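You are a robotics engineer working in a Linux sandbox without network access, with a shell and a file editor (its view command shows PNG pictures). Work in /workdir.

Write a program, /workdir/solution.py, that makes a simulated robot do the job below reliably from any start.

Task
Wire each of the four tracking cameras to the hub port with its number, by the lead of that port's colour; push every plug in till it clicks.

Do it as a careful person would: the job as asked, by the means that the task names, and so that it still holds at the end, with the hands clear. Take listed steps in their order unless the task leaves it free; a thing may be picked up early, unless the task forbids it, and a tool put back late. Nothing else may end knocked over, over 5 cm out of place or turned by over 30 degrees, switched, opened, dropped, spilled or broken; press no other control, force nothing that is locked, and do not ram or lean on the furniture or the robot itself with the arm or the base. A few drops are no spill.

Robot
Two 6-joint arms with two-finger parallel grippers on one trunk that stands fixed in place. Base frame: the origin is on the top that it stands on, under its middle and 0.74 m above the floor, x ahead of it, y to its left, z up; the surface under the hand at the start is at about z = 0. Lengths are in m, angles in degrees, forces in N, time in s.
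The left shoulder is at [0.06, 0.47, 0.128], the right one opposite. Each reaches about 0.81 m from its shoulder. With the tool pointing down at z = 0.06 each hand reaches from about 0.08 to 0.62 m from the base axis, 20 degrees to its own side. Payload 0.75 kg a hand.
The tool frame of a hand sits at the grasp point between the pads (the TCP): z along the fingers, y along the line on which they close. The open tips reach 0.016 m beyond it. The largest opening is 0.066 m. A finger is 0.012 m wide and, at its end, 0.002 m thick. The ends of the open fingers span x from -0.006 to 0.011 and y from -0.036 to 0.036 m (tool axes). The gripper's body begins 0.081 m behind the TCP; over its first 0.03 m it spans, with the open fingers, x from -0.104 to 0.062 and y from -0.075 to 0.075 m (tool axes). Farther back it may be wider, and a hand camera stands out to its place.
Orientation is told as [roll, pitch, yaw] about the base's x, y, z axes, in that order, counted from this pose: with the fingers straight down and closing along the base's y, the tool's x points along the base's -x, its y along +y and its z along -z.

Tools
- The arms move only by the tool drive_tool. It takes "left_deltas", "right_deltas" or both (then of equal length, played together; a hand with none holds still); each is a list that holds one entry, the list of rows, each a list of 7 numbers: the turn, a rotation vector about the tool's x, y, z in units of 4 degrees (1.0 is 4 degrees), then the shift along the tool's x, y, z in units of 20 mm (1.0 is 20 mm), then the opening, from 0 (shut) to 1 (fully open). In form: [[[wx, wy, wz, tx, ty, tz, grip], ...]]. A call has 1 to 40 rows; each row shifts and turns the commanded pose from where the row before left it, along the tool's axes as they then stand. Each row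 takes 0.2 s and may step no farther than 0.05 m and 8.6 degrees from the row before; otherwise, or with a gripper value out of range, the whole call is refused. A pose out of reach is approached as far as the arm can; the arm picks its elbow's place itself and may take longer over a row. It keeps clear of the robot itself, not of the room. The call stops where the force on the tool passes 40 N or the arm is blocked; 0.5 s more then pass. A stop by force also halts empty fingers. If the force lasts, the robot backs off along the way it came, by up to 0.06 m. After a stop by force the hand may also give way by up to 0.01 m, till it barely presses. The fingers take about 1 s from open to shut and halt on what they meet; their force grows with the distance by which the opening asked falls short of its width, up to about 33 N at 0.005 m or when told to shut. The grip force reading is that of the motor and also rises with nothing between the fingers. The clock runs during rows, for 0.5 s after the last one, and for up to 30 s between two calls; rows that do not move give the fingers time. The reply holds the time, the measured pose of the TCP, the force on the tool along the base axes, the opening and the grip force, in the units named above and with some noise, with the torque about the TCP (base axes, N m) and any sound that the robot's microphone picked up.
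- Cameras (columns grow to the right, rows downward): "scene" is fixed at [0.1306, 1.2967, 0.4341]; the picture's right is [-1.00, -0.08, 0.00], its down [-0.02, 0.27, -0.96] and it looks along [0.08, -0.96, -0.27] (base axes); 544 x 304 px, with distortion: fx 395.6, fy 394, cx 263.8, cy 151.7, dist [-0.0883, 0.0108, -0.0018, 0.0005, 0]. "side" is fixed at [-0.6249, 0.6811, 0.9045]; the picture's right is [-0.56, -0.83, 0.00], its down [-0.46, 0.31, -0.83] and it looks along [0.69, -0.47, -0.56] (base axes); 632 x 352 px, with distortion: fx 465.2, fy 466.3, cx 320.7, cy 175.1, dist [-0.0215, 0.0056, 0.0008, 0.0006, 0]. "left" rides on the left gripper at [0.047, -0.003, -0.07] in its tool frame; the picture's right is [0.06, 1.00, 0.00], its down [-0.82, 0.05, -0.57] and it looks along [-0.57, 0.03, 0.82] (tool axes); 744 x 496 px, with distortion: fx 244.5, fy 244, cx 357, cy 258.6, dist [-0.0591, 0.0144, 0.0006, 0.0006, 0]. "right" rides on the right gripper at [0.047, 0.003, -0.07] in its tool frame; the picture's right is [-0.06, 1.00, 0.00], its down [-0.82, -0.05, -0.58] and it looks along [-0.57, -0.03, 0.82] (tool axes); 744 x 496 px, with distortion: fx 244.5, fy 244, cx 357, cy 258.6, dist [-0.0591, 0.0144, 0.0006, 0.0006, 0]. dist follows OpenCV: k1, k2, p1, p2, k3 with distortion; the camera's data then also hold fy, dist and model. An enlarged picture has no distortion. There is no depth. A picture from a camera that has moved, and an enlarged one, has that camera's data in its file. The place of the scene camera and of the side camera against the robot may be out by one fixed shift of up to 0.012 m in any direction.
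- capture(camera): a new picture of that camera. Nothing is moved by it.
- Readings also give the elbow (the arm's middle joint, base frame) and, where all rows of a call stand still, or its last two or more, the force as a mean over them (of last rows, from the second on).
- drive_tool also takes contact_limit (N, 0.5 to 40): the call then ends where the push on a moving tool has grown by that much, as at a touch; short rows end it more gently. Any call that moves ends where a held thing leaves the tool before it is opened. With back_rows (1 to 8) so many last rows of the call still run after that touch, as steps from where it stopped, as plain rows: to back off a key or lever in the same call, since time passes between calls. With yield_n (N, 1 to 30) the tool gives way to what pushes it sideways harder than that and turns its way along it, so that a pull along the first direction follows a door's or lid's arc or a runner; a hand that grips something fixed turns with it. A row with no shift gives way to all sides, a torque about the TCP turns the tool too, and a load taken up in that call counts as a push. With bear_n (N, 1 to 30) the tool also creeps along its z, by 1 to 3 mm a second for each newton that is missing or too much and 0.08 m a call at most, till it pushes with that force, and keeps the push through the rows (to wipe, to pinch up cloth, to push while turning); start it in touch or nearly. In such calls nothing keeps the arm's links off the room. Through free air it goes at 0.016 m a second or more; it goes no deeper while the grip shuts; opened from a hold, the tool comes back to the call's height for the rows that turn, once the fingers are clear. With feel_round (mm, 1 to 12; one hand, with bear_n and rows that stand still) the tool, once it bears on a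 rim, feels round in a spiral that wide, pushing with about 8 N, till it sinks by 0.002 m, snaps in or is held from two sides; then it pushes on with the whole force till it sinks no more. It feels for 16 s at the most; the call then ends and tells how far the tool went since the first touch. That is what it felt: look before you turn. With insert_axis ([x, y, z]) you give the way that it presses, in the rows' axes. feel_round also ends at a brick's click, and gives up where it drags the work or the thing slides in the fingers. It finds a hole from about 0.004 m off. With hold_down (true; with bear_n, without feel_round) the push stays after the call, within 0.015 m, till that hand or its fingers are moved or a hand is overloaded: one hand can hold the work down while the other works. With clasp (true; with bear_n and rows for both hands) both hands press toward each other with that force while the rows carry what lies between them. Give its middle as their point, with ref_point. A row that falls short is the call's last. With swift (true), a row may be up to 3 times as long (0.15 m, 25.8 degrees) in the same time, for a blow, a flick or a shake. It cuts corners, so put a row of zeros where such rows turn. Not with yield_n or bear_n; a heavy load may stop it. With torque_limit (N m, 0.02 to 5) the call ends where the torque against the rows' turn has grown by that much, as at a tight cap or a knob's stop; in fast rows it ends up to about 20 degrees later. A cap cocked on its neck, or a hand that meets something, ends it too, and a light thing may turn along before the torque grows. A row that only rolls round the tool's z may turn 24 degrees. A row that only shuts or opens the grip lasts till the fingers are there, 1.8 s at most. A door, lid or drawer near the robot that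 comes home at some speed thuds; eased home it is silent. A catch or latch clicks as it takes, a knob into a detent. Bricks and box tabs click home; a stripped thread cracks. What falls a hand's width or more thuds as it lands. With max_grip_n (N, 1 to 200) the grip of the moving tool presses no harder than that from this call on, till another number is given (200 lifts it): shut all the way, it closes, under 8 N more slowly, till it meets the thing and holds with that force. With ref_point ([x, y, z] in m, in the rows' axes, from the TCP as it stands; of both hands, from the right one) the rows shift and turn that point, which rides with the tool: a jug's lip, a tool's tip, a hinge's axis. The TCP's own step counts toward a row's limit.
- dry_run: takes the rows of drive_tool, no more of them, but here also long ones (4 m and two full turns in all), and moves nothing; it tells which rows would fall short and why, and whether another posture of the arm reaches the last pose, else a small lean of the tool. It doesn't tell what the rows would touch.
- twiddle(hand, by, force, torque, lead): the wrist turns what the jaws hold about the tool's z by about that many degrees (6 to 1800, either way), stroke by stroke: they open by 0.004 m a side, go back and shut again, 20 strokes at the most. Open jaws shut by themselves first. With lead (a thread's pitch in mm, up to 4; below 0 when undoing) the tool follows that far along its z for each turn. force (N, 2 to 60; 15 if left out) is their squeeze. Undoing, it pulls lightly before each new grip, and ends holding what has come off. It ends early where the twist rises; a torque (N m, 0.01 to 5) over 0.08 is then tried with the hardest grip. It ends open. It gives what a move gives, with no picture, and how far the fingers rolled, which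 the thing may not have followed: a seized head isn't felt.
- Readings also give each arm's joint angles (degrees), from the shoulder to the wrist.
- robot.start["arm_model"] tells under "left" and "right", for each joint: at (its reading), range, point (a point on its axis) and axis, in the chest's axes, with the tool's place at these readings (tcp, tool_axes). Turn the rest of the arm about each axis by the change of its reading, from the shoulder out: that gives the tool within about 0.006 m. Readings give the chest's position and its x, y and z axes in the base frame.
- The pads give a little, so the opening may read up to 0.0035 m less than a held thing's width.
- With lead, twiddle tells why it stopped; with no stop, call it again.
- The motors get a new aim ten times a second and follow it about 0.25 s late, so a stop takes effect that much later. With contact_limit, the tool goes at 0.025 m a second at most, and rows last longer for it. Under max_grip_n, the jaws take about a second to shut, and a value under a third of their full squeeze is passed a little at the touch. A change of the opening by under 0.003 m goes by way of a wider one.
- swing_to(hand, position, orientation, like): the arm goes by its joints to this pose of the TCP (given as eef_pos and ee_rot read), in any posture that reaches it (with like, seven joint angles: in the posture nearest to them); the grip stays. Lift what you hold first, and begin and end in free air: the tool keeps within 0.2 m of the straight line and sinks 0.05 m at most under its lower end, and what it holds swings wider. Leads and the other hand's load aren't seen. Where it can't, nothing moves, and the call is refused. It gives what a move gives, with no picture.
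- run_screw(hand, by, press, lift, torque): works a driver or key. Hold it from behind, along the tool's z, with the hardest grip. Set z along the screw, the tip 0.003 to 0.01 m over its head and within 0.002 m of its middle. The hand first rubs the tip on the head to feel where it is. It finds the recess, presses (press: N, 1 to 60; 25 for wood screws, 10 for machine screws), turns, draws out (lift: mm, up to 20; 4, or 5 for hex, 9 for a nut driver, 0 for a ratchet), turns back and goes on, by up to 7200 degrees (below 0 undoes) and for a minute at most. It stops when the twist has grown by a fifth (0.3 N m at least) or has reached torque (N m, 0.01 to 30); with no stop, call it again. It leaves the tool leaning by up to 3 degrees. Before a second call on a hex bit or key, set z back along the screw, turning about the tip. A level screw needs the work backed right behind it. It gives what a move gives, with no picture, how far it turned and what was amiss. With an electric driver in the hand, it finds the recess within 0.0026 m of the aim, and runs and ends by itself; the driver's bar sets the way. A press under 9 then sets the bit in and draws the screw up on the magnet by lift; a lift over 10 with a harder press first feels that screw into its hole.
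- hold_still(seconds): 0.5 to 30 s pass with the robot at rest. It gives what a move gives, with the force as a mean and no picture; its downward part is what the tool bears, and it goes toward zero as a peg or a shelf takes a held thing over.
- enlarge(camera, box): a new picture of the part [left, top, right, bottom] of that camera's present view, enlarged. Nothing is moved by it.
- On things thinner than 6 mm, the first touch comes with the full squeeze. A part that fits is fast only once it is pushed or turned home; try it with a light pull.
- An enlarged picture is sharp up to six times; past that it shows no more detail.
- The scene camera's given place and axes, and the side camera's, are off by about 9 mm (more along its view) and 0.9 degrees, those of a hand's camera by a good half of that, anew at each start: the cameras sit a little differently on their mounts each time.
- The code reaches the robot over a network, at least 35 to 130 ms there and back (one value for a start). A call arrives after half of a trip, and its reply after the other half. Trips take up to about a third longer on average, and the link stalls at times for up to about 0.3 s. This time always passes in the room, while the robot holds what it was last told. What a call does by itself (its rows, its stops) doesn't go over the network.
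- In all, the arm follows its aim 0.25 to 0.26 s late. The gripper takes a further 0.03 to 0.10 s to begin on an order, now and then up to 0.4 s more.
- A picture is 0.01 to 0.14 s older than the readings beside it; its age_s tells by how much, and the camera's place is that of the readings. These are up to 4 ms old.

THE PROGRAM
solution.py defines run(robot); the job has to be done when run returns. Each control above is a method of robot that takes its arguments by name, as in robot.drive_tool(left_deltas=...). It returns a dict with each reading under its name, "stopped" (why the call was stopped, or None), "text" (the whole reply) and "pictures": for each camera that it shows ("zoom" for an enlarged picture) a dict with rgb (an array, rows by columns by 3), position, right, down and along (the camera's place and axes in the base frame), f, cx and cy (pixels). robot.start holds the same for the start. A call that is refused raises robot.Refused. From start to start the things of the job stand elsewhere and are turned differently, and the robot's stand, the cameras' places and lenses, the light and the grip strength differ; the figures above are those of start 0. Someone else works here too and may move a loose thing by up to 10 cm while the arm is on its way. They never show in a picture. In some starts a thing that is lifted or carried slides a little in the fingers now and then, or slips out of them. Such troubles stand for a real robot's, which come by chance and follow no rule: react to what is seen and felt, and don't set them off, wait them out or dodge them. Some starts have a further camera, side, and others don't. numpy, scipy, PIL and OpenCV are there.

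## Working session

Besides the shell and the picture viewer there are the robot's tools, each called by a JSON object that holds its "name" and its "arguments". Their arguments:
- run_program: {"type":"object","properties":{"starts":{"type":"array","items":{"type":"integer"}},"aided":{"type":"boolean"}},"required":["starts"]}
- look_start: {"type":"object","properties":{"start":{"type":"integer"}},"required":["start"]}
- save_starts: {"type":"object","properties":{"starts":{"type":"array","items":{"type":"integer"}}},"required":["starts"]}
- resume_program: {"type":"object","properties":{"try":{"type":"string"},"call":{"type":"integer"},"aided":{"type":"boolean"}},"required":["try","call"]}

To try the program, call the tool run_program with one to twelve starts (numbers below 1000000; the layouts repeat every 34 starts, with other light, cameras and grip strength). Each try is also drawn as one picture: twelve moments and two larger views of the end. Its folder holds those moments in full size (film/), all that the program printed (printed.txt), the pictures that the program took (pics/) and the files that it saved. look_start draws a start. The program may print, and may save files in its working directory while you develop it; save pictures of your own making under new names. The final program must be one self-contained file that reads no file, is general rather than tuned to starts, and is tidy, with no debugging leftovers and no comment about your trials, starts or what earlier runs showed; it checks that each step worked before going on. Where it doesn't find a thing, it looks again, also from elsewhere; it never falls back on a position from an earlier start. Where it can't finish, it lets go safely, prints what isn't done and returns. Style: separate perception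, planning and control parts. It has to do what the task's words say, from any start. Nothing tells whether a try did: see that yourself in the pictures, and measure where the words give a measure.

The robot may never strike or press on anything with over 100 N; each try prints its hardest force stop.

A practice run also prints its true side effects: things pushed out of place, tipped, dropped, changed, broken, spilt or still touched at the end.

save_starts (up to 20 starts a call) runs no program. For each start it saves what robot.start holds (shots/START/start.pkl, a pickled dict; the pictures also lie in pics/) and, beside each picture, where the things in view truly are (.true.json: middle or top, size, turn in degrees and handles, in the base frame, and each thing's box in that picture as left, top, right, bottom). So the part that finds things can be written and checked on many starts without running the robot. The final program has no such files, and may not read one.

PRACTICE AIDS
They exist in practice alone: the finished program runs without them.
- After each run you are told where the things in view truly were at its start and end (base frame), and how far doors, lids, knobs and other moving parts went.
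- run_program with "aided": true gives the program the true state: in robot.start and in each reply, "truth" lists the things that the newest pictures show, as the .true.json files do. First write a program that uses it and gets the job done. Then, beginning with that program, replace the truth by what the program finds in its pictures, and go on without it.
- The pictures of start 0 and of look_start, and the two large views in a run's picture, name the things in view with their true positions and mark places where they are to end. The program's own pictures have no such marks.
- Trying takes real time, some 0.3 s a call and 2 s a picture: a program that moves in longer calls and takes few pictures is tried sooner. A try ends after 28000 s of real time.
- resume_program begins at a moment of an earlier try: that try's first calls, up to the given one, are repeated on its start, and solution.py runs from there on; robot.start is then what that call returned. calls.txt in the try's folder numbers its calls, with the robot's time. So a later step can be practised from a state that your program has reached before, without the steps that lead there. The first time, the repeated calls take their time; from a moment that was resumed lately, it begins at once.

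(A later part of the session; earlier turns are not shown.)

```bash
cd /workdir && cat src/p_job.py src/k_hand.py
```

```text
# ======================================================================== job

MOST_TRIES = 20         # of taking or moving a plug, for each socket
MOST_FUMBLES = 4        # vain tries in a row at taking a plug, before it is moved by its lead
MOST_SEARCHES = 10


class Job:
    def __init__(self, robot):
        self.robot = robot
        self.hands = {name: Hand(robot, name) for name in HANDS}
        self.rail = self.planner = None
        self.plugs = []

    def use(self, name):
        """A hand, with the other one out of its way."""
        for hand in self.hands.values():
            if hand.name != name:
                hand.park()
        return self.hands[name]

    def get_ready(self):
        """Bring both arms into their working posture and find how their cameras sit."""
        for hand in self.hands.values():
            hand.swing(pose((0.13, 0.3 * hand.side, 0.26), tool_turn(0, 0)))
        for hand in self.hands.values():
            for x, y, pitch in ((0.13, 0.3, 0), (0.17, 0.24, -10), (0.2, 0.3, -15)):
                hand.move(pose((x, y * hand.side, 0.26), tool_turn(0, pitch)))
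                if hand.calibrate(hand.look()):
                    break

    def scan_rail(self, hand, x, y):
        """The camera's place and the empty sockets that it sees, looking ahead from a place."""
        least = 0.17 if abs(y) < 0.3 else 0.26
        hand.travel(pose((max(x, least), y, 0.17), tool_turn(0, 36)))
        view = hand.look()
        faces = [pose((face, view.eye[1], 0.036), rot("z", yaw)) for yaw in (-7, 7)
                 for face in view.eye[0] + np.arange(0.1, 0.42, 0.02)]
        return view.eye, find_sockets(view, faces, 0.42, 0.05)

    def find_rail(self):
        """Look along the rail until both sockets of every colour are known."""
        pictures, blind = [], itertools.cycle((0.19, 0.32, 0.26, 0.38))
        for y in (0.22, 0.36, 0.08, 0.46, 0.28, 0.14, 0.0):
            for name, hand in self.hands.items():
                x = self.rail.face_x(y * hand.side) - 0.14 if self.rail else next(blind)
                eye, finds = self.scan_rail(hand if y == 0.22 else self.use(name), x, y * hand.side)
                if finds:
                    pictures.append((eye, finds))
                    self.rail = Rail(pictures)
            if self.rail and len(self.rail.sockets) == 2 * len(COLOURS):
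                break
        if self.rail:
            self.planner = Planner(self.rail, [hand.arm for hand in self.hands.values()],
                                   lambda arm, tools: self.use(arm.name).could_go(tools))

    def missing(self):
        """The colours of which fewer plugs have been seen clearly than sockets are empty."""
        return [colour for colour in COLOURS
                if sum(p.colour == colour and p.score > 0.82 for p in self.plugs)
                < sum(not s.filled for s in self.rail.of(colour))]

    def note(self, plugs):
        """Add plugs to those known; of two sightings of one plug the clearer is kept."""
        known, self.plugs = self.plugs + plugs, []
        for plug in sorted(known, key=lambda plug: -plug.score):
            if all(p.colour != plug.colour or distance(p.pose, plug.pose) > 0.06 for p in self.plugs):
                self.plugs.append(plug)

    def look_for_plugs(self, hand, x, y):
        room, missing = self.planner.room, self.missing()
        table = map_round(look_down(hand, room, x, y), np.array([x, y, BODY[2] / 2]), 0.28)
        self.note(loose_plugs(table, self.rail, missing) + hidden_plugs(table, room, missing))

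    def search(self, offset):
        """Look over the table strip by strip until no plug is missing."""
        for y, first in ((0.3, 0.1), (0.08, 0.1), (0.5, 0.18)):
            for name, hand in self.hands.items():
                last = self.rail.face_x(y * hand.side) - 0.07
                for x in np.linspace(last, first, int(np.ceil(abs(last - first) / 0.14)) + 1):
                    if self.missing():
                        self.look_for_plugs(self.use(name), x + offset, (y - offset) * hand.side)

    def take(self, hand, socket, plug, grasp, room):
        """Take a plug as planned; False if it has to be planned anew."""
        planned_for, was_covered = plug.pose, plug.covered
        hand.grip = grasp.opening / FULL_OPENING
        hand.travel(grasp.tool(plug.pose, HOVER))
        socket.fumbles += 1
        if not sight_plug(hand.look(), self.rail, plug, 0.13):
            self.plugs.remove(plug)
            self.look_for_plugs(hand, *planned_for[:2, 3])
            return False
        if (distance(planned_for, plug.pose) > 0.045 or on_side(plug.pose) != on_side(planned_for)
                or abs(wrap(heading(plug.pose) - heading(planned_for))) > 25
                or (plug.covered and not was_covered)
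                or not self.planner.feasible(hand.arm, grasp, plug.pose, room=room)
                or not self.planner.allowed(hand.arm, grasp, plug.pose, 0.003)):
            return False
        if not (close_in(hand, self.rail, plug, grasp) and grip_plug(hand, plug, grasp)):
            return False
        socket.fumbles = 0
        return True

    def put_down(self, hand, plug, grasp, spot, socket, other_end):
        """Carry a plug to a place and set it down where no other lead lies."""
        release = grasp.released()
        if hand.carry(release.tool(spot, 0.055), self.rail):
            clutter = map_round(hand.look(), spot[:3, 3], 0.1).clutter(plug.colour)
            free = self.planner.spot(hand.arm, grasp, plug.pose, socket, other_end, spot, clutter)
            spot = spot if free is None else free
            hand.move(release.tool(spot, 0.04), rest=0)
            plug.pose, plug.covered = spot, False
        else:
            plug.pose = pose((*hand.tool[:2, 3], spot[2, 3]), spot[:3, :3])
        if hand.holds():
            set_down(hand, release.tool(plug.pose))

    def pull_out(self, plug):
        """Draw a plug that can't be taken where it lies into the open by its lead."""
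        place = plug.pose[:3, 3]
        hand = self.use("left" if place[1] > 0 else "right")
        view = look_down(hand, self.planner.room, *place[:2])
        plan = self.planner.pull(plug.pose, map_round(view, place, 0.25).pieces(plug.colour))
        self.plugs.remove(plug)
        if plan is not None:
            arm, grasp, piece, step = plan
            hand = self.use(arm.name)
            pulled = pull_lead(hand, plug.colour, piece, grasp, step)
            self.look_for_plugs(hand, *(place + pulled * step)[:2])

    def move_plug(self, socket, plug, other_end):
        """Bring a plug to where it can be taken straight to its socket."""
        plan = self.planner.shift(plug.pose, socket, other_end)
        if plan is None:
            self.pull_out(plug)
            return
        arm, grasp, spot = plan
        hand = self.use(arm.name)
        room = min(self.planner.clearance(arm, grasp, plug.pose) - 0.012, 0.006)
        if self.take(hand, socket, plug, grasp, room):
            self.put_down(hand, plug, grasp, spot, socket, other_end)

    def work_on(self, socket, plug, other_end):
        """One step toward filling a socket: measure it, move its plug within reach, or plug in."""
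        socket.tries += 1
        if plug.hidden or socket.fumbles >= MOST_FUMBLES:
            socket.fumbles = 0
            self.pull_out(plug)
            return
        direct = self.planner.direct(plug.pose, socket)
        if direct is None:
            self.move_plug(socket, plug, other_end)
            return
        arm, grasp = direct
        hand = self.use(arm.name)
        if arm.name not in socket.close:
            socket.tries -= sight_socket(hand, socket, grasp.pitch)
        elif self.take(hand, socket, plug, grasp, 0.008):
            socket.filled = plug_in(hand, self.rail, socket, grasp)
            if hand.holds():
                spot = seated(socket.level(hand.name), CARRY_GAP)
                spot[2, 3] = plug.pose[2, 3]
                self.put_down(hand, plug, grasp, spot, socket, other_end)
            else:
                self.plugs.remove(plug)

    def wire(self):
        """Work until every socket is filled or has had its tries."""
        searches = 0
        while any(not s.filled and s.tries < MOST_TRIES for s in self.rail.sockets):
            task = self.planner.next_task(self.plugs, MOST_TRIES)
            if task is not None:
                self.work_on(*task)
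            elif searches < MOST_SEARCHES:
                self.search((0, 0.04, -0.03)[searches % 3])
                searches += 1
            else:
                return

    def inspect(self):
        """Look along the rail once more; False if a plug has come out again."""
        filled = [socket for socket in self.rail.sockets if socket.filled]
        across = [socket.rough[1, 3] for socket in self.rail.sockets]
        for y in np.linspace(max(across) - 0.06, min(across) + 0.06, 3):
            hand = self.use("left" if y > 0 else "right")
            _, finds = self.scan_rail(hand, self.rail.face_x(y) - 0.13, y)
            for socket, (colour, found) in itertools.product(filled, finds):
                if socket.filled and socket.colour == colour and distance(socket.rough, found) < 0.06:
                    arm, pitch = self.planner.entry_options(socket)[0]
                    socket.filled = not sight_socket(self.use(arm.name), socket, pitch)
        return all(socket.filled for socket in filled)

    def do(self):
        self.get_ready()
        self.find_rail()
        if self.rail is not None:
            for _ in range(3):
                self.wire()
                if self.inspect():
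                    break

    def finish(self):
        """Let go safely, take the hands clear and tell what is not done."""
        for hand in self.hands.values():
            if hand.holds():
                set_down(hand, shifted(hand.tool, (0.012 - hand.tool[2, 3]) * UP))
            hand.grip = 1.0
            hand.park()
        for colour in COLOURS:
            filled = sum(s.filled for s in self.rail.of(colour)) if self.rail else 0
            if filled < 2:
                print(f"Not done: the {colour} lead has {filled} of its 2 plugs in.")


def run(robot):
    job = Job(robot)
    try:
        job.do()
    except robot.Refused as refusal:
        print("Stopped, as the robot refused a call:", refusal)
    job.finish()
# ======================================================================== control

FULL_OPENING = 0.066
SAG = np.array([0.0, 0.0, 0.007])
TRAVEL_HEIGHT, CARRY_HEIGHT = 0.15, 0.08


class Hand:
    """One arm with its gripper and camera.

    The joints are soft, so every move is commanded as a step from the measured pose.
    """

    def __init__(self, robot, name):
        self.robot, self.name = robot, name
        self.side = 1.0 if name == "left" else -1.0
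        self.arm = ArmModel(robot.start, name)
        self.gains = white_balance(robot.start["pictures"][name])
        self.grip, self.clicked = 1.0, False
        self.read(robot.start)
        self.aimed_turn = self.tool[:3, :3]
        # The camera in the tool frame: as the readings have it, and as it really sits.
        self.told_mount = inverse(self.tool) @ View(robot.start["pictures"][name], self.gains).pose
        self.mount = self.told_mount

    def read(self, reply):
        self.reply = reply
        self.tool = pose(reply[self.name + "_eef_pos"],
                         rot("xyz", reply[self.name + "_ee_rot"]) @ TOOL_DOWN)
        self.opening = reply[self.name + "_opening"]
        self.listen(reply)

    def listen(self, reply):
        self.clicked |= any(sound in str(reply.get("heard")) for sound in ("snap", "click"))

    def holds(self):
        return self.grip == 0 and self.opening > 0.008

    def look(self, around=None, width=None):
        """A new picture: the whole view, or `width` pixels round a point, enlarged."""
        if around is None:
            reply = self.robot.capture(camera=self.name)
        else:
            whole = View(self.robot.start["pictures"][self.name], self.gains)
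            whole.place(self.tool @ self.mount)
            size = np.array([whole.width, whole.height])
            box = size * width / whole.width
            corner = np.clip(whole.project(around) - box / 2, 0, size - box)
            reply = self.robot.enlarge(camera=self.name,
                                       box=[int(v) for v in (*corner, *(corner + box))])
        self.listen(reply)
        view = View(reply["pictures"][self.name if around is None else "zoom"], self.gains)
        self.tool = view.pose @ inverse(self.told_mount)
        view.place(self.tool @ self.mount)
        return view

    def calibrate(self, view):
        """Find how the camera sits from where it sees the fingertips; True if it saw them well."""
        seen_at, share = fit_fingers(view, self.tool, self.opening)
        if share < 0.7:
            return False
        self.mount = inverse(seen_at) @ view.pose
        view.place(self.tool @ self.mount)
        return True

    def swing(self, tool):
        """Go by the joints to a pose in free air, into the elbow-up posture."""
        angles = Rotation.from_matrix(tool[:3, :3] @ TOOL_DOWN).as_euler("xyz", degrees=True)
        self.read(self.robot.swing_to(hand=self.name, position=(tool[:3, 3] + SAG).tolist(),
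                                      orientation=angles.tolist(),
                                      like=self.arm.posture(tool).tolist()))
        self.aimed_turn = tool[:3, :3]

    def drive(self, rows, **options):
        """Play rows; True unless they were stopped."""
        rows = [[float(v) for v in (*row, self.grip)] for row in rows]
        for first in range(0, len(rows), 40):
            self.read(self.robot.drive_tool(**{self.name + "_deltas": [rows[first:first + 40]]},
                                            **options))
            if self.reply["stopped"]:
                self.aimed_turn = self.tool[:3, :3]
                return False
        return True

    def rows(self, tools):
        """The rows that lead from pose to pose, and the commanded turn after them."""
        rows, last, turn = [], self.tool, self.aimed_turn
        for new in tools:
            spin = new[:3, :3] @ last[:3, :3].T
            rows.append(np.r_[turn.T @ turn_vector(spin) / 4, turn.T @ (new - last)[:3, 3] / 0.02])
            turn, last = spin @ turn, new
        return rows, turn

    def move(self, *tools, step=0.04, rest=1, **options):
        """Go through poses; True if the tool has come near the last one."""
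        way = [new for last, goal in zip((self.tool, *tools), tools)
               for new in self.arm.between(last, goal, step, 7.0)]
        rows, self.aimed_turn = self.rows(way)
        done = self.drive(rows + [np.zeros(6)] * rest, **options)
        if turn_between(self.tool, pose(turn=self.aimed_turn)) > 10:
            self.aimed_turn = self.tool[:3, :3]
        return done and distance(self.tool, tools[-1]) < 0.025

    def could_go(self, tools):
        """Whether the robot would let the hand travel to the first pose and on through the rest."""
        way = self.arm.route(self.tool, tools[0], TRAVEL_HEIGHT)
        way = way[:-2:3] + way[-2:] + tools[1:]
        rows = [[float(v) for v in (*row, self.grip)] for row in self.rows(way)[0]]
        reply = self.robot.dry_run(**{self.name + "_deltas": [rows]})
        short = re.search(r"fall short: rows? ([0-9, ]+)", reply["text"])
        return not short or max(map(int, re.findall(r"[0-9]+", short[1]))) <= len(way) - len(tools)

    def travel(self, goal):
        """Take the empty hand over everything to a pose."""
        goal = self.arm.drawn_in(goal)
        if distance(self.tool, goal) < 0.04 and turn_between(self.tool, goal) < 15:
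            return self.move(goal)
        return self.move(*self.arm.route(self.tool, goal, TRAVEL_HEIGHT))

    def carry(self, goal, rail):
        """Take a plug to a pose, low down and well in front of the rail."""
        return self.move(*self.arm.route(self.tool, goal, CARRY_HEIGHT, rail.keep_off)) and self.holds()

    def bear(self, way, force, rows, **options):
        """Creep along a direction for so many rows' time, until pushing with a force."""
        return self.drive([np.zeros(6)] * rows, bear_n=force,
                          insert_axis=(self.aimed_turn.T @ way).tolist(), **options)

    def lower(self, tool):
        """Go slowly down to a pose, or until the hand touches something."""
        self.move(tool, step=0.004, rest=0, contact_limit=12)

    def set_opening(self, opening):
        self.grip = float(np.clip(opening / FULL_OPENING, 0, 1))
        self.drive([np.zeros(6)])

    def back_away(self, length=0.05):
        """Draw the fingers back and up."""
        return self.move(shifted(self.tool, length * unit(UP - self.tool[:3, 2])), step=0.02, rest=0)

    def park(self):
        goal = pose((0.25, 0.42 * self.side, 0.22), tool_turn(0, 10))
        if distance(self.tool, goal) > 0.05 and not self.travel(goal):
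            self.move(shifted(self.tool, max(0.2 - self.tool[2, 3], 0) * UP))
            self.swing(goal)
```

```bash
cd /workdir && cat src/d_plug.py src/f_reach.py && cat tr.sh
```

```text
# ------------------------------------------------------------------------ plugs

def box_outline(eye, centre, size, rounding, spacing=0.0012):
    """Points on the outline of a rounded box seen from `eye`, with tangents and normals."""
    half = np.asarray(size) / 2 - rounding
    rows = [np.zeros((0, 9))]
    for a in range(3):
        b, c = (a + 1) % 3, (a + 2) % 3
        tangent = np.eye(3)[a]
        for sb, sc in itertools.product((-1, 1), repeat=2):
            corner = np.array(centre, float)
            corner[[b, c]] += sb * half[b], sc * half[c]
            normal = unit(np.cross(tangent, corner - eye))
            normal *= np.sign(normal[b] * sb + normal[c] * sc)
            if normal[b] * sb >= 0 and normal[c] * sc >= 0:
                run = np.linspace(-1, 1, int(2 * half[a] / spacing)) * (half[a] - 0.0007)
                points = corner + rounding * normal + run[:, None] * tangent
                rows.append(np.c_[points, np.tile(np.r_[tangent, normal], (len(run), 1))])
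    return np.vstack(rows)


def behind_box(eye, points, half):
    """Whether the line of sight to each point passes through a box about the origin."""
    ray = points - eye
    ray = np.where(np.abs(ray) < 1e-9, 1e-9, ray)
    crossings = np.stack([(-half - eye) / ray, (half - eye) / ray])
    enter, leave = crossings.min(axis=0).max(axis=1), crossings.max(axis=0).min(axis=1)
    return (enter < leave) & (enter < 1)


def plug_edges(eye):
    """Outline points of a plug's body and metal tip as seen from `eye`, and which are metal."""
    body = box_outline(eye, (0, 0, 0), BODY, BODY_ROUNDING)
    length = TIP[0] - TIP_CHAMFER
    tip = box_outline(eye, (BODY[0] / 2 + length / 2, 0, 0), (length, *TIP[1:]), 0.0, 0.0008)
    tip = tip[~behind_box(eye, tip[:, :3], BODY / 2 + 0.0003)]
    rows = np.vstack([body, tip])
    return rows[:, :3], rows[:, 3:6], rows[:, 6:], np.arange(len(rows)) >= len(body)


def fit_plug(view, colour, guess, sigma, reach=0.003, prior=None):
    """Refine a plug's pose. Returns it with the shares of body and tip outline that were seen."""
    member = view.member(colour)
    scale = view.pixels_per_metre(guess[:3, 3])
    prior = guess if prior is None else prior
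    current, seen = guess, (0.0, 0.0)
    for stage, span in enumerate((reach, reach, reach / 2, 0.001, 0.0006, 0.0005)):
        span = max(span * scale, 1.5)
        points, tangents, outwards, metal = plug_edges(apply(inverse(current), view.eye))
        turn = current[:3, :3].T
        pixels, normals = outward_normals(view, apply(current, points), tangents @ turn,
                                          outwards @ turn)
        spread = max(0.0004 * scale, 0.7)
        lines, offsets = profiles(view.rgb, pixels, normals, span, spread)
        change = np.linalg.norm(slope(lines), axis=2)
        own, _ = profiles(member, pixels, normals, span, spread)
        inner, outer = np.roll(own, 6, axis=1), np.roll(own, -6, axis=1)
        fitting = np.where(metal[:, None], (1 - inner) * (stage > 1), np.maximum(inner - outer, 0))
        found, strength = peaks(change, offsets, span, np.minimum(change, 0.3) * fitting)
        usable = view.inside(pixels, 4) & (strength > 0.015)
        if usable.sum() < 10:
            return current, (0.0, 0.0)
        weights = usable * np.clip(strength / 0.1, 0, 1)
        current, error = solve_pose(view, current, points, pixels + found[:, None] * normals,
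                                    normals, weights, prior, sigma, max(0.6, span / 5))
        good = usable & (np.abs(error) < max(0.7, 0.00022 * scale))
        seen = (good[~metal].mean(), good[metal].mean() if metal.any() else 0.0)
    return current, seen


def plug_probes():
    """Points of a plug's plan: on its body, on its boot, beside its body, on its metal tip."""
    x, y = BODY[:2] / 2
    body = [(a, b) for a in np.linspace(-x + 0.002, x - 0.002, 6) for b in (-0.006, 0, 0.006)]
    boot = [(-x - a, 0) for a in (0.002, 0.005, 0.008, 0.011, 0.014, 0.017)]
    beside = [(a, s * (y + 0.003)) for a in np.linspace(-x, x, 6) for s in (-1, 1)]
    beside += [(-x - a, s * 0.0085) for a in (0.004, 0.009) for s in (-1, 1)]
    tip = [(x + a, b) for a in (0.005, 0.009) for b in (-0.003, 0, 0.003)]
    return [np.array(points) for points in (body, boot, beside, tip)]


class TableMap:
    """A picture laid out flat at the heights of a lying plug's foot, axis and top."""

    STEP = 0.001

    def __init__(self, view, table, half_size):
        """`table` is a pose on the table top in the middle of the square to be mapped."""
        self.view, self.table, self.half = view, table, np.array(half_size, float)
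        x, y = np.meshgrid(*(np.arange(-h, h, self.STEP) for h in self.half))
        self.pixels = [view.project(apply(table, np.stack([x, y, np.full_like(x, z)], axis=-1)))
                       for z in (0.002, 0.008, 0.0135)]
        self.layers = {colour: [sample(view.member(colour), pixels) for pixels in self.pixels]
                       for colour in COLOURS}

    def cells(self, places):
        return (places + self.half) / self.STEP

    def candidates(self, colour):
        """Places where the colour lies thicker than a cable."""
        mask = (np.minimum(self.layers[colour][1], self.layers[colour][2]) > 0.5).astype(np.uint8)
        depth = cv2.GaussianBlur(cv2.distanceTransform(mask, cv2.DIST_L2, 5), (0, 0), 1.0)
        tops = np.argwhere((depth > 4.0) & (depth < 14) & (depth >= cv2.dilate(depth, np.ones((17, 17)))))
        tops = sorted(tops, key=lambda top: abs(depth[tuple(top)] - 8))[:14]
        return [top[::-1] * self.STEP - self.half for top in tops]

    def match(self, colour, place):
        """The best lie of a plug of this colour near a place: its score and its pose."""
        foot, axis, top = self.layers[colour]
        others = np.max([self.layers[c][2] for c in COLOURS if c != colour], axis=0)
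        maps = (np.maximum(np.minimum(foot, top), 0.6 * others), np.maximum(axis, 0.5 * others),
                np.minimum(foot, top), np.minimum(axis, top))
        best = np.array([*place, 0.0])
        for span, step, turns in ((0.012, 0.002, np.arange(0, 360, 10)),
                                  (0.002, 0.0007, np.arange(-9, 10, 1.5))):
            grid = np.arange(-span, span + 1e-6, step)
            tries = best + np.array(list(itertools.product(grid, grid, turns)))
            cos, sin = np.cos(np.radians(tries[:, 2:])), np.sin(np.radians(tries[:, 2:]))
            score = np.zeros(len(tries))
            for image, probe, weight in zip(maps, plug_probes(), (0.75, 0.25, -0.6, -0.4)):
                places = np.stack([tries[:, :1] + cos * probe[:, 0] - sin * probe[:, 1],
                                   tries[:, 1:2] + sin * probe[:, 0] + cos * probe[:, 1]], axis=-1)
                score += weight * sample(image, self.cells(places)).mean(axis=1)
            best = tries[score >= score.max() - 0.01].mean(axis=0) if span < 0.01 else tries[
                np.argmax(score)]
        return score.max(), self.table @ pose((*best[:2], BODY[2] / 2), rot("z", best[2]))

    def plugs(self, colour, least=0.7):
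        """The plugs of a colour on the map as (score, pose), best first."""
        finds = sorted((self.match(colour, place) for place in self.candidates(colour)),
                       key=lambda find: -find[0])
        kept = []
        for score, plug in finds:
            if score > least and all(np.linalg.norm((plug - k)[:3, 3]) > 0.015 for _, k in kept):
                kept.append((score, plug))
        return kept

    def lead(self, *colours):
        """Base frame places, two millimetres apart, where leads of these colours lie."""
        mask = np.max([self.layers[colour][0] for colour in colours], axis=0) > 0.5
        places = np.argwhere(mask[::2, ::2])[:, ::-1] * 2 * self.STEP - self.half
        return apply(self.table, np.c_[places, np.full(len(places), CABLE / 2)])

    def clutter(self, colour):
        return self.lead(*(c for c in COLOURS if c != colour))

    def pieces(self, colour):
        """Poses of straight bits of a lead's cable with no other lead close by."""
        own, others = self.lead(colour), self.clutter(colour)
        pieces = []
        for place in own[np.unique(np.round(own[:, :2] / 0.008), axis=0, return_index=True)[1]]:
            near = own[np.linalg.norm(own - place, axis=1) < 0.013]
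            if len(near) > 12 and not np.any(np.linalg.norm(others - place, axis=1) < 0.012):
                spread, axes = np.linalg.eigh(np.cov(near[:, :2].T))
                if spread[0] < 0.003 ** 2 and spread[1] > 0.0055 ** 2:
                    yaw = np.degrees(np.arctan2(axes[1, 1], axes[0, 1]))
                    pieces.append(pose(near.mean(axis=0), rot("z", yaw)))
        return pieces


def on_side(plug):
    """Whether a plug lies on its narrow side."""
    return abs(plug[2, 1]) > abs(plug[2, 2])


def measure_lying(view, colour, guess, was_on_side):
    """The pose of a lying plug, flat or on its side, and the share of its outline that was seen."""
    def fit(roll, slide):
        start = guess @ pose((slide, 0, 0), rot("x", roll))
        plug, _ = fit_plug(view, colour, start, [0.012] * 3 + [6] * 3)
        plug, seen = fit_plug(view, colour, plug, [0.012] * 3 + [6] * 3, 0.0015, start)
        return np.mean(seen) + 0.08 * (on_side(plug) == was_on_side), plug, seen[0]

    fits = [fit(roll, 0) for roll in (0, 90)]
    if max(seen for _, _, seen in fits) < 0.75:
        fits += [fit(roll, slide) for roll in (0, 90) for slide in (-0.005, 0.005)]
    clear = [(merit, plug, seen) for merit, plug, seen in fits
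             if seen > 0.65 or on_side(plug) == was_on_side]
    return max(clear or fits, key=lambda fit: fit[0])[1:]


def measure_held(view, colour, guess):
    """The pose of a plug between the fingers, wherever it has slid to from `guess`; or None."""
    points, _, outwards, metal = plug_edges(apply(inverse(guess), view.eye))

    def contrast(poses):
        within, without = (sample(view.member(colour), view.project(
            np.einsum("nij,kj->nki", poses[:, :3, :3], (points + step * outwards)[~metal])
            + poses[:, None, :3, 3])) for step in (-0.001, 0.001))
        return (within - without).mean(axis=1)

    tries = np.array([guess @ pose((x, 0, z), turn)
                      for turn in rot("y", np.arange(-24.0, 25.0, 6.0)[:, None])
                      for x in np.arange(-0.014, 0.0141, 0.002)
                      for z in np.arange(-0.009, 0.0091, 0.0015)])
    plugs, seen = zip(*(fit_plug(view, colour, start, [0.005, 0.002, 0.005, 2, 6, 2], 0.002)
                        for start in (guess, *tries[np.argsort(-contrast(tries))[:5]])))
    seen = np.array(seen) @ (1, 0.3)
    best = np.argmax(seen + contrast(np.array(plugs)))
    return plugs[best] if seen[best] > 0.66 else None


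def hidden_by_hand(view, plug):
    """A test of which points a held plug and the fingers beside it cover."""
    to_plug = inverse(plug)
    eye = apply(to_plug, view.eye)
    tip = np.array([NOSE - TIP[0] / 2, 0, 0])

    def hidden(points):
        points = apply(to_plug, points)
        between_fingers = eye[1] + (points[:, 1] - eye[1]) * eye[0] / (eye[0] - points[:, 0])
        return (behind_box(eye, points, BODY / 2 + 0.001)
                | behind_box(eye - tip, points - tip, TIP / 2 + 0.001)
                | (np.abs(between_fingers) > BODY[1] / 2 - 0.0007))

    return hidden


def colour_share(view, colours, points):
    """The share of the points at which a picture shows one of the colours."""
    pixels = view.project(points)[None]
    return float(np.mean(np.max([sample(view.member(c), pixels) for c in colours], axis=0) > 0.5))


def surroundings(view, colour, plug):
    """Whether another lead lies across a plug, and whether any lies where the fingers go."""
    level = pose(plug[:3, 3], rot("z", heading(plug)))
    along = np.arange(-0.012, 0.0121, 0.002)
    top = [(x, y, 0.009) for x in np.arange(-0.012, 0.024, 0.002) for y in (-0.004, 0, 0.004)]
    beside = [(x, side * y, -0.005) for x in along for y in np.arange(0.012, 0.02, 0.002)
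              for side in (-1, 1)]
    others = [c for c in COLOURS if c != colour]
    return (colour_share(view, others, apply(level, top)) > 0.06,
            colour_share(view, others, apply(level, beside)) > 0.03)


# ======================================================================== planning

TOOL_DOWN = np.diag([-1.0, 1.0, -1.0])
UP = np.array([0.0, 0.0, 1.0])


def tool_turn(yaw, pitch, roll=0.0):
    """A tool that faces `yaw`, its fingers leaning forward by `pitch` and left by `roll`."""
    return Rotation.from_euler("ZXY", (yaw, roll, -pitch), degrees=True).as_matrix() @ TOOL_DOWN


def tool_angles(tool):
    yaw, roll, pitch = Rotation.from_matrix(tool[:3, :3] @ TOOL_DOWN).as_euler("ZXY", degrees=True)
    return np.array([yaw, -pitch, roll])


class ArmModel:
    """Which poses an arm reaches with its elbow up and room to spare in every joint."""

    JOINTS = [0, 1, 3, 4, 5, 6]
    SPARE_REACH, SPARE_ANGLE, LEAST_WRIST_BEND = 0.022, 6.0, 18.0

    def __init__(self, start, name):
        self.name = name
        model = start["arm_model"][name]
        chest = pose(start["chest position"], np.array(start["chest axes"]).T)
        self.at, self.limits = np.array(model["at"]), np.array(model["range"])
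        self.points = apply(chest, model["point"])
        self.axes = unit(np.array(model["axis"]) @ chest[:3, :3].T)
        self.tool = chest @ pose(model["tcp"], np.array(model["tool_axes"]).T)
        self.shoulder, elbow, wrist = self.points[[1, 3, 5]]
        self.wrist = apply(inverse(self.tool), wrist)
        self.reach = (np.linalg.norm(elbow - self.shoulder) + np.linalg.norm(wrist - elbow)
                      - self.SPARE_REACH)

    def forward(self, joints):
        """The tool's pose at these joint angles, and its Jacobian."""
        chain, axes, points = np.eye(4), [], []
        for j in self.JOINTS:
            axes.append(chain[:3, :3] @ self.axes[j])
            points.append(apply(chain, self.points[j]))
            turn = cv2.Rodrigues(self.axes[j] * np.radians(joints[j] - self.at[j]))[0]
            chain = chain @ pose(self.points[j] - turn @ self.points[j], turn)
        tool = chain @ self.tool
        return tool, np.vstack([np.cross(axes, tool[:3, 3] - points).T, np.transpose(axes)])

    def bearing(self, tool):
        way = apply(tool, self.wrist) - self.shoulder
        return float(np.degrees(np.arctan2(way[1], way[0])))

    def angles(self, tool):
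        """Yaw, pitch and roll of a tool, the yaw counted so that the last joint does not wrap."""
        angles, bearing = tool_angles(tool), self.bearing(tool)
        angles[0] = bearing + wrap(angles[0] - bearing)
        return angles

    def spare_reach(self, tool):
        return self.reach - np.linalg.norm(apply(tool, self.wrist) - self.shoulder)

    def posture(self, tool):
        """Joint angles that give this tool pose, or None."""
        if self.spare_reach(tool) < 0:
            return None
        sense, bearing = self.axes[0, 2], self.bearing(tool)
        joints = np.array([sense * bearing, 0, 0, 100, 0, 70,
                           sense * wrap(bearing - tool_angles(tool)[0])], float)
        for _ in range(25):
            reached, jacobian = self.forward(joints)
            error = np.r_[(tool - reached)[:3, 3],
                          np.radians(turn_vector(tool[:3, :3] @ reached[:3, :3].T))]
            if np.linalg.norm(error) < 1e-3:
                room = np.minimum(joints - self.limits[:, 0], self.limits[:, 1] - joints)
                fits = room[self.JOINTS].min() > self.SPARE_ANGLE and joints[3] > 30
                return joints if fits and joints[5] > self.LEAST_WRIST_BEND else None
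            step = np.linalg.solve(jacobian.T @ jacobian + 1e-5 * np.eye(6), jacobian.T @ error)
            joints[self.JOINTS] += np.degrees(step * min(1.0, 0.5 / np.abs(step).max()))
        return None

    def reaches(self, *tools, spare=0.0):
        return (all(self.spare_reach(tool) >= spare for tool in tools)
                and all(self.posture(tool) is not None for tool in tools))

    def drawn_in(self, tool):
        """A pose moved level toward the shoulder, if need be, until it is within reach."""
        way = unit((self.shoulder - apply(tool, self.wrist)) * (1, 1, 0))
        for _ in range(40):
            if self.spare_reach(tool) < 0:
                tool = shifted(tool, 0.005 * way)
        return tool

    def between(self, start, end, step, turn):
        """Poses evenly spaced along the straight way from `start`, ending at `end`."""
        angles = self.angles(start), self.angles(end)
        count = max(1, int(np.ceil(max(distance(start, end) / step,
                                       np.linalg.norm(angles[1] - angles[0]) / turn))))
        return [pose(place, tool_turn(*turns)) for place, turns in
                zip(np.linspace(start[:3, 3], end[:3, 3], count + 1), np.linspace(*angles, count + 1))][1:]

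    def route(self, start, goal, height, keep_off=None):
        """Poses that rise to `height`, cross over round the arm's own foot and sink to `goal`.

        `keep_off` moves a pose of the crossing away from the rail.
        """
        ends = [shifted(tool, max(height - tool[2, 3], 0) * UP) for tool in (start, goal)]
        radii = [min(0.23, np.linalg.norm((tool[:3, 3] - self.shoulder)[:2])) for tool in ends]
        if keep_off is not None:
            ends = [keep_off(tool) for tool in ends]
        crossing = ends[:1] + self.between(*ends, 0.036, 6.5)
        way = []
        for i, tool in enumerate(crossing):
            radius = min(0.23, radii[0] + 0.025 * i, radii[1] + 0.025 * (len(crossing) - 1 - i))
            out = (tool[:3, 3] - self.shoulder) * (1, 1, 0)
            way.append(self.drawn_in(shifted(tool, max(radius - np.linalg.norm(out), 0) * unit(out))))
        return way + [goal]


#!/bin/bash
# tr.sh run from to
awk -v a=${2:-0} -v b=${3:-99999} '$1>=a && $1<=b' runs/$1/trace.txt | grep -v -e 'loose #' -e 'held #.*change' | sed 's/ sock \[.*held/ held/; s/^ *//; s/  */ /g; s/, /,/g; s/stops so far[^|]*| //' | cut -c1-${4:-170}
```

```bash
cd /workdir && ./tr.sh 018_start1 0 2000 | grep -E 'TASK|shift|take|pull|set down|FAIL|home|NOT|cover|short|SEARCH' | cut -c1-170
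```

```text
35 c22 SEARCHED []
35 c22 TASK yellow socket y -357 plug [358.6,-365.2,7.5] [0,0,-91] gap 10 tries 0 
35 c22 shift ('right','grasp(90,28,0)','[240.0,-240.0,7.5] [0,0,-91]')
35 c22 take right grasp(90,28,0) clear 5
56 c39 set down [234.9,-239.9,31.4] [180,28,179]
56 c39 TASK yellow socket y 8 plug [349.4,257.9,7.5] [0,0,89] gap 10 tries 0 
56 c39 shift ('left','grasp(-90,28,0)','[260.0,260.0,7.5] [0,0,89]')
59 c40 take left grasp(-90,28,0) clear 12
62 c42 TASK yellow socket y 8 plug [364.5,380.7,1.8] [3,-1,94] gap -5 tries 1 
62 c42 shift ('left','grasp(-90,28,0)','[240.0,280.0,1.8] [0,0,94]')
62 c42 take left grasp(-90,28,0) clear -3
81 c59 set down [234.9,279.6,27.1] [-180,28,-176]
81 c59 TASK green socket y -42 plug [316.2,-215.9,7.5] [0,0,-87] gap 50 tries 0 
81 c59 shift ('right','grasp(90,28,0)','[240.0,-100.0,7.5] [0,0,-87]')
84 c60 take right grasp(90,28,0) clear 26
103 c77 set down [194.9,-100.2,28.3] [180,28,-177]
103 c77 TASK green socket y 328 plug [282.0,403.8,7.5] [0,0,92] gap 76 tries 0 
110 c82 TASK green socket y 328 plug [282.0,403.8,7.5] [0,0,92] gap 76 tries 0 
110 c83 take left grasp(0,25,0) clear 15
115 c85 TASK green socket y 328 plug [268.2,477.1,1.6] [3,0,115] gap 88 tries 1 
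115 c86 take left grasp(0,25,0) clear 37
142 c107 home True [13.9,-1.0,-2.9]
144 c110 TASK yellow socket y -357 plug [240.0,-240.0,9.1] [0,0,-91] gap 127 tries 1 
149 c114 TASK yellow socket y -357 plug [240.0,-240.0,9.1] [0,0,-91] gap 127 tries 1 
149 c114 take right grasp(0,25,0) clear 45
176 c134 home True [14.7,-1.2,-1.7]
179 c137 TASK yellow socket y 8 plug [240.0,280.0,4.7] [0,0,94] gap 119 tries 2 
186 c141 TASK yellow socket y 8 plug [240.0,280.0,4.7] [0,0,94] gap 119 tries 2 
186 c141 take left grasp(0,25,0) clear 31
196 c145 TASK red socket y 198 plug [110.6,296.8,7.5] [0,0,92] gap 249 tries 0 
199 c149 TASK red socket y 198 plug [110.6,296.8,7.5] [0,0,92] gap 249 tries 0 
199 c150 take left grasp(0,25,9) clear 43
226 c171 home True [13.4,-1.4,-1.4]
228 c174 TASK red socket y 59 plug [167.2,-323.1,7.5] [0,0,-88] gap 201 tries 0 
232 c176 shift ('right','grasp(0,25,0)','[160.0,-200.0,7.5] [0,0,-88]')
232 c176 take right grasp(0,25,0) clear 40
252 c194 set down [143.8,-193.8,13.6] [180,25,92]
252 c194 TASK yellow socket y 8 plug [215.1,184.0,7.5] [0,0,82] gap 146 tries 3 
256 c195 take left grasp(0,25,0) clear 52
262 c199 TASK red socket y 59 plug [144.0,-200.0,1.3] [0,0,-88] gap 222 tries 1 
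266 c202 TASK red socket y 59 plug [144.0,-200.0,1.3] [0,0,-88] gap 222 tries 1 
266 c202 take left grasp(0,31,0) clear 83
271 c204 TASK red socket y 59 plug [153.4,-209.9,7.0] [0,1,-45] gap 213 tries 2 
271 c204 take left grasp(0,42,0) clear 64
286 c216 held NOT FOUND #58
294 c224 set down [247.3,84.7,15.6] [-180,42,-179]
294 c224 TASK red socket y 59 plug [256.7,84.8,4.0] [0,0,1] gap 106 tries 3 
294 c224 take left grasp(0,25,0) clear 45
297 c226 TASK green socket y -42 plug [200.0,-100.0,5.9] [0,0,-87] gap 165 tries 1 
305 c230 TASK green socket y -42 plug [200.0,-100.0,5.9] [0,0,-87] gap 165 tries 1 
305 c230 take right grasp(0,25,0) clear 84
309 c232 TASK green socket y -42 plug [205.9,-147.6,-2.7] [-2,2,-96] gap 160 tries 2 
309 c232 take right grasp(0,25,0) clear 71
313 c236 covered
366 c253 home False [17.5,5.4,-8.9]
369 c254 ! move short right [319.4,-61.0,26.8] [175,10,-175] wanted [287.2,-44.1,31.8] [175,8,-173]
379 c263 set down [224.7,-45.6,14.0] [-180,25,-179]
379 c263 TASK green socket y -42 plug [230.9,-45.5,1.7] [0,0,1] gap 133 tries 3 
379 c263 take right grasp(0,25,0) clear 73
383 c267 TASK blue socket y -228 plug [248.9,-459.8,7.5] [0,0,-82] gap 121 tries 0 
386 c271 TASK blue socket y -228 plug [248.9,-459.8,7.5] [0,0,-82] gap 121 tries 0 
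386 c274 take right grasp(0,19,0) clear 28
391 c277 TASK blue socket y -228 plug [233.7,-440.8,0.7] [0,-1,-76] gap 136 tries 1 
391 c284 take right grasp(0,19,-9) clear 23
416 c305 home True [15.3,-0.5,-2.1]
418 c308 TASK blue socket y -90 plug [173.7,154.4,7.5] [0,0,76] gap 188 tries 0 
421 c311 TASK blue socket y -90 plug [173.7,154.4,7.5] [0,0,76] gap 188 tries 0 
421 c311 take right grasp(0,25,0) clear 71
429 c315 TASK blue socket y -90 plug [124.4,227.7,7.5] [0,0,67] gap 236 tries 1 
429 c315 take right grasp(0,37,0) clear 75
444 c326 ! move short right [283.7,-92.7,70.3] [175,38,179] wanted [290.5,-95.5,46.4] [177,36,179]
452 c334 set down [230.3,-103.6,23.1] [-180,37,-179]
452 c334 TASK blue socket y -90 plug [238.9,-103.5,11.1] [0,0,1] gap 126 tries 2 
452 c334 take right grasp(0,25,0) clear 66
474 c354 home True [15.4,-0.1,-1.6]
477 c357 TASK green socket y -42 plug [244.9,-51.6,11.8] [-19,-23,1] gap 119 tries 4 
477 c357 take right grasp(0,25,0) clear 59
488 c367 GRIP FAILED
488 c367 TASK red socket y 59 plug [241.0,84.6,3.5] [4,3,37] gap 121 tries 4 
492 c368 take left grasp(0,25,0) clear 63
499 c372 TASK yellow socket y 8 plug [221.5,188.6,6.2] [3,2,81] gap 139 tries 4 
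499 c372 take left grasp(0,25,0) clear 46
504 c374 covered
504 c374 TASK red socket y 59 plug [235.8,-10.2,7.5] [0,0,25] gap 128 tries 5 
504 c374 take left grasp(0,25,0) clear 43
534 c395 home True [13.3,-1.8,-3.3]
537 c398 TASK green socket y -42 plug [235.6,-58.1,21.5] [-4,-16,-5] gap 129 tries 5 
541 c399 take right grasp(0,25,0) clear 66
546 c403 TASK green socket y -42 plug [246.6,-69.2,11.2] [-17,-21,-14] gap 118 tries 6 
546 c403 take right grasp(0,25,0) clear 51
566 c422 set down [232.7,-45.6,23.4] [-180,25,-179]
566 c422 TASK green socket y -42 plug [238.9,-45.5,11.1] [0,0,1] gap 125 tries 7 
566 c422 take right grasp(0,25,0) clear 65
586 c442 set down [232.7,-45.6,26.0] [-180,25,-179]
586 c442 TASK green socket y -42 plug [238.9,-45.5,13.7] [0,0,1] gap 125 tries 8 
586 c442 take right grasp(0,25,0) clear 65
606 c462 set down [224.7,-45.6,31.0] [-180,25,-179]
606 c462 TASK green socket y -42 plug [230.9,-45.5,18.7] [0,0,1] gap 133 tries 9 
606 c462 take right grasp(0,25,0) clear 73
626 c481 set down [224.7,-45.6,28.9] [-180,25,-179]
626 c481 TASK green socket y -42 plug [230.9,-45.5,16.5] [0,0,1] gap 133 tries 10 
626 c481 take right grasp(0,25,0) clear 73
645 c500 set down [224.7,-45.6,20.4] [-180,25,-179]
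645 c500 TASK green socket y -42 plug [230.9,-45.5,8.1] [0,0,1] gap 133 tries 11 
645 c500 take right grasp(0,25,0) clear 73
664 c519 set down [224.7,-45.6,22.5] [-180,25,-179]
664 c519 TASK yellow socket y 8 plug [217.5,168.0,6.7] [4,0,79] gap 144 tries 5 
668 c520 take left grasp(0,25,0) clear 44
672 c522 TASK yellow socket y 8 plug [142.2,141.9,11.1] [4,2,58] gap 219 tries 6 
677 c525 pull 31 ('left','grasp(0,10,0)','[118.5,108.8,6.6] [0,0,59]',[0.08,-0.13,0.0])
696 c539 set down [190.9,-27.6,22.4] [179,10,-123]
696 c539 pulled True
701 c541 TASK yellow socket y 8 plug [208.2,16.7,7.5] [0,0,54] gap 155 tries 7 
701 c541 take left grasp(0,25,0) clear 53
728 c562 home True [12.8,-1.5,-1.8]
731 c565 TASK green socket y -42 plug [230.9,-45.5,10.1] [0,0,1] gap 133 tries 12 
735 c566 take right grasp(0,25,0) clear 63
757 c585 set down [240.7,-37.6,22.1] [-180,25,-179]
757 c585 TASK green socket y -42 plug [246.9,-37.5,9.8] [0,0,1] gap 117 tries 13 
757 c585 take right grasp(0,25,0) clear 47
776 c604 set down [224.7,-37.6,19.8] [-180,25,-179]
776 c604 TASK green socket y -42 plug [230.9,-37.5,7.5] [0,0,1] gap 133 tries 14 
776 c604 take right grasp(0,25,0) clear 63
796 c623 set down [224.7,-45.6,21.4] [-180,25,-179]
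796 c623 TASK green socket y -42 plug [230.9,-45.5,9.1] [0,0,1] gap 133 tries 15 
796 c623 take right grasp(0,25,0) clear 63
816 c642 set down [224.7,-45.6,17.7] [-180,25,-179]
816 c642 TASK green socket y -42 plug [230.9,-45.5,5.4] [0,0,1] gap 133 tries 16 
816 c642 take right grasp(0,25,0) clear 63
836 c663 set down [224.7,-45.6,17.1] [-180,25,-179]
836 c663 TASK green socket y -42 plug [230.9,-45.5,4.8] [0,0,1] gap 133 tries 17 
836 c663 take right grasp(0,25,0) clear 63
861 c686 home True [15.2,0.3,-2.4]
```

```bash
cd /workdir && ./tr.sh 018_start1 305 385 | cut -c1-190; echo; ./tr.sh 018_start1 546 606 | cut -c1-190
```

```text
305 c229 sockets #61 [('g',367,-43,33)]
305 c230 TASK green socket y -42 plug [200.0,-100.0,5.9] [0,0,-87] gap 165 tries 1 
305 c230 take right grasp(0,25,0) clear 84
309 c232 lying #63 green [205.9,-147.6,-2.7] [-2,2,-96] 0.81
309 c232 crowded
309 c232 TASK green socket y -42 plug [205.9,-147.6,-2.7] [-2,2,-96] gap 160 tries 2 
309 c232 take right grasp(0,25,0) clear 71
312 c234 lying #64 green [205.5,-145.1,2.4] [-3,2,-96] 0.79
312 c234 crowded
313 c236 lying #65 green [205.0,-147.2,1.7] [0,2,-95] 0.89
313 c236 covered
316 c239 closed in True [0.5,-0.9,-1.9]
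318 c240 shut 0.016
323 c243 sight True off [-39.2,0.2,25.0] held [-11.3,0.4,5.9] [171,-14,-177]
325 c245 sight True off [-29.0,2.7,-8.1] held [-11.4,0.3,5.9] [171,-14,-178]
326 c247 sight True off [-19.4,-3.8,-6.0] held [-11.4,0.3,5.9] [171,-14,-178]
330 c251 lined True [-4.9,0.2,-0.9]
349 c252 ! right the right tool went since the first touch: [0.0088,0.0002,-0.0014] | stopped in row 2 (right hand): it sank and bears again,or is held from two sides; th
349 c252 bear 16 False [4.3,7.4,0.0] spare 106
366 c253 ! right the right tool went since the first touch: [0.0046,-0.0025,-0.0004]
366 c253 bear 22 False [-13.2,-3.0,4.9] spare 91
366 c253 home False [17.5,5.4,-8.9]
369 c254 ! move short right [319.4,-61.0,26.8] [175,10,-175] wanted [287.2,-44.1,31.8] [175,8,-173]
369 c255 sight True off [-25.7,-16.6,10.8] held [-1.5,-0.5,-1.7] [175,27,180]
369 c255 lined False [-25.7,-16.6,10.8]
379 c263 set down [224.7,-45.6,14.0] [-180,25,-179]
379 c263 TASK green socket y -42 plug [230.9,-45.5,1.7] [0,0,1] gap 133 tries 3 
379 c263 take right grasp(0,25,0) clear 73
381 c265 lying #71 green [234.0,-49.7,22.6] [-1,-13,0] 0.6
383 c267 lying #72 green [244.9,-51.6,11.8] [-19,-23,1] 0.82
383 c267 closed in False [-18.4,6.7,48.2]
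383 c267 TASK blue socket y -228 plug [248.9,-459.8,7.5] [0,0,-82] gap 121 tries 0 

546 c403 lying #107 green [246.6,-69.2,11.2] [-17,-21,-14] 0.75
546 c403 closed in False [-17.4,7.6,41.8]
546 c403 TASK green socket y -42 plug [246.6,-69.2,11.2] [-17,-21,-14] gap 118 tries 6 
546 c403 take right grasp(0,25,0) clear 51
548 c405 lying #108 green [247.1,-69.3,11.0] [-17,-20,-14] 0.8
549 c407 lying #109 green [247.2,-69.9,11.1] [-18,-21,-14] 0.85
552 c410 closed in True [-0.0,-0.1,-2.1]
554 c411 shut 0.016
557 c414 sight True off [-49.5,4.1,22.9] held [-0.9,0.0,8.8] [180,-2,-180]
557 c414 lined False [-49.5,4.1,22.9]
566 c422 set down [232.7,-45.6,23.4] [-180,25,-179]
566 c422 TASK green socket y -42 plug [238.9,-45.5,11.1] [0,0,1] gap 125 tries 7 
566 c422 take right grasp(0,25,0) clear 65
567 c424 lying #112 green [232.7,-45.9,25.0] [-1,-1,-1] 0.62
569 c426 lying #113 green [236.8,-46.4,13.7] [-12,-18,-2] 0.71
574 c430 closed in True [0.1,0.6,-2.1]
575 c431 shut 0.016
578 c434 sight True off [-46.0,4.0,17.4] held [-1.8,0.0,15.9] [180,-6,180]
578 c434 lined False [-46.0,4.0,17.4]
586 c442 set down [232.7,-45.6,26.0] [-180,25,-179]
586 c442 TASK green socket y -42 plug [238.9,-45.5,13.7] [0,0,1] gap 125 tries 8 
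586 c442 take right grasp(0,25,0) clear 65
588 c444 lying #116 green [233.9,-45.8,22.1] [-5,-18,-1] 0.66
589 c446 lying #117 green [235.0,-46.4,18.7] [-7,-18,-1] 0.57
594 c450 closed in True [0.2,0.6,-1.2]
595 c451 shut 0.0164
598 c454 sight True off [-40.1,3.1,11.5] held [-3.8,-0.7,23.0] [174,-5,-180]
598 c454 lined False [-40.1,3.1,11.5]
606 c462 set down [224.7,-45.6,31.0] [-180,25,-179]
606 c462 TASK green socket y -42 plug [230.9,-45.5,18.7] [0,0,1] gap 133 tries 9 
606 c462 take right grasp(0,25,0) clear 73
```

```bash
cd /workdir && cat show.py && python3 show.py runs/018_start1 '[63,65,66,69,70,71,72,108,109,110,112,114]' 4 0.5
```

```text
from dev import *
import sys
run=sys.argv[1]; sel=eval(sys.argv[2]) if len(sys.argv)>2 else None
log,get=looks(run)
ims={}
for tag,kw in log:
    if 'view' not in kw: continue
    n=kw['view']['n']
    if sel is not None and n not in sel: continue
    if n not in ims:
        v=get(kw['view']); ims[n]=(v,bgr(v,0.7))
    v,im=ims[n]; v.place(kw['view']['pose'])
    if tag=='plug':
        p=kw['plug']; pts,_,_,_=S.plug_edges(S.apply(S.inverse(p),v.eye)); dots(im,v.project(S.apply(p,pts)),(255,0,255),0.8)
    if tag=='socket':
        dots(im,v.project(S.apply(kw['socket'],S.socket_edges()[0])),(0,255,255),0.8)
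cols=int(sys.argv[3]) if len(sys.argv)>3 else 3
sc=float(sys.argv[4]) if len(sys.argv)>4 else 0.8
mont([cv2.resize(ims[n][1],(744,496)) for n in sorted(ims)],'v/a.png',cols,sc,['%d %s'%(n,ims[n][0].file.split('/')[-1]) for n in sorted(ims)])
```

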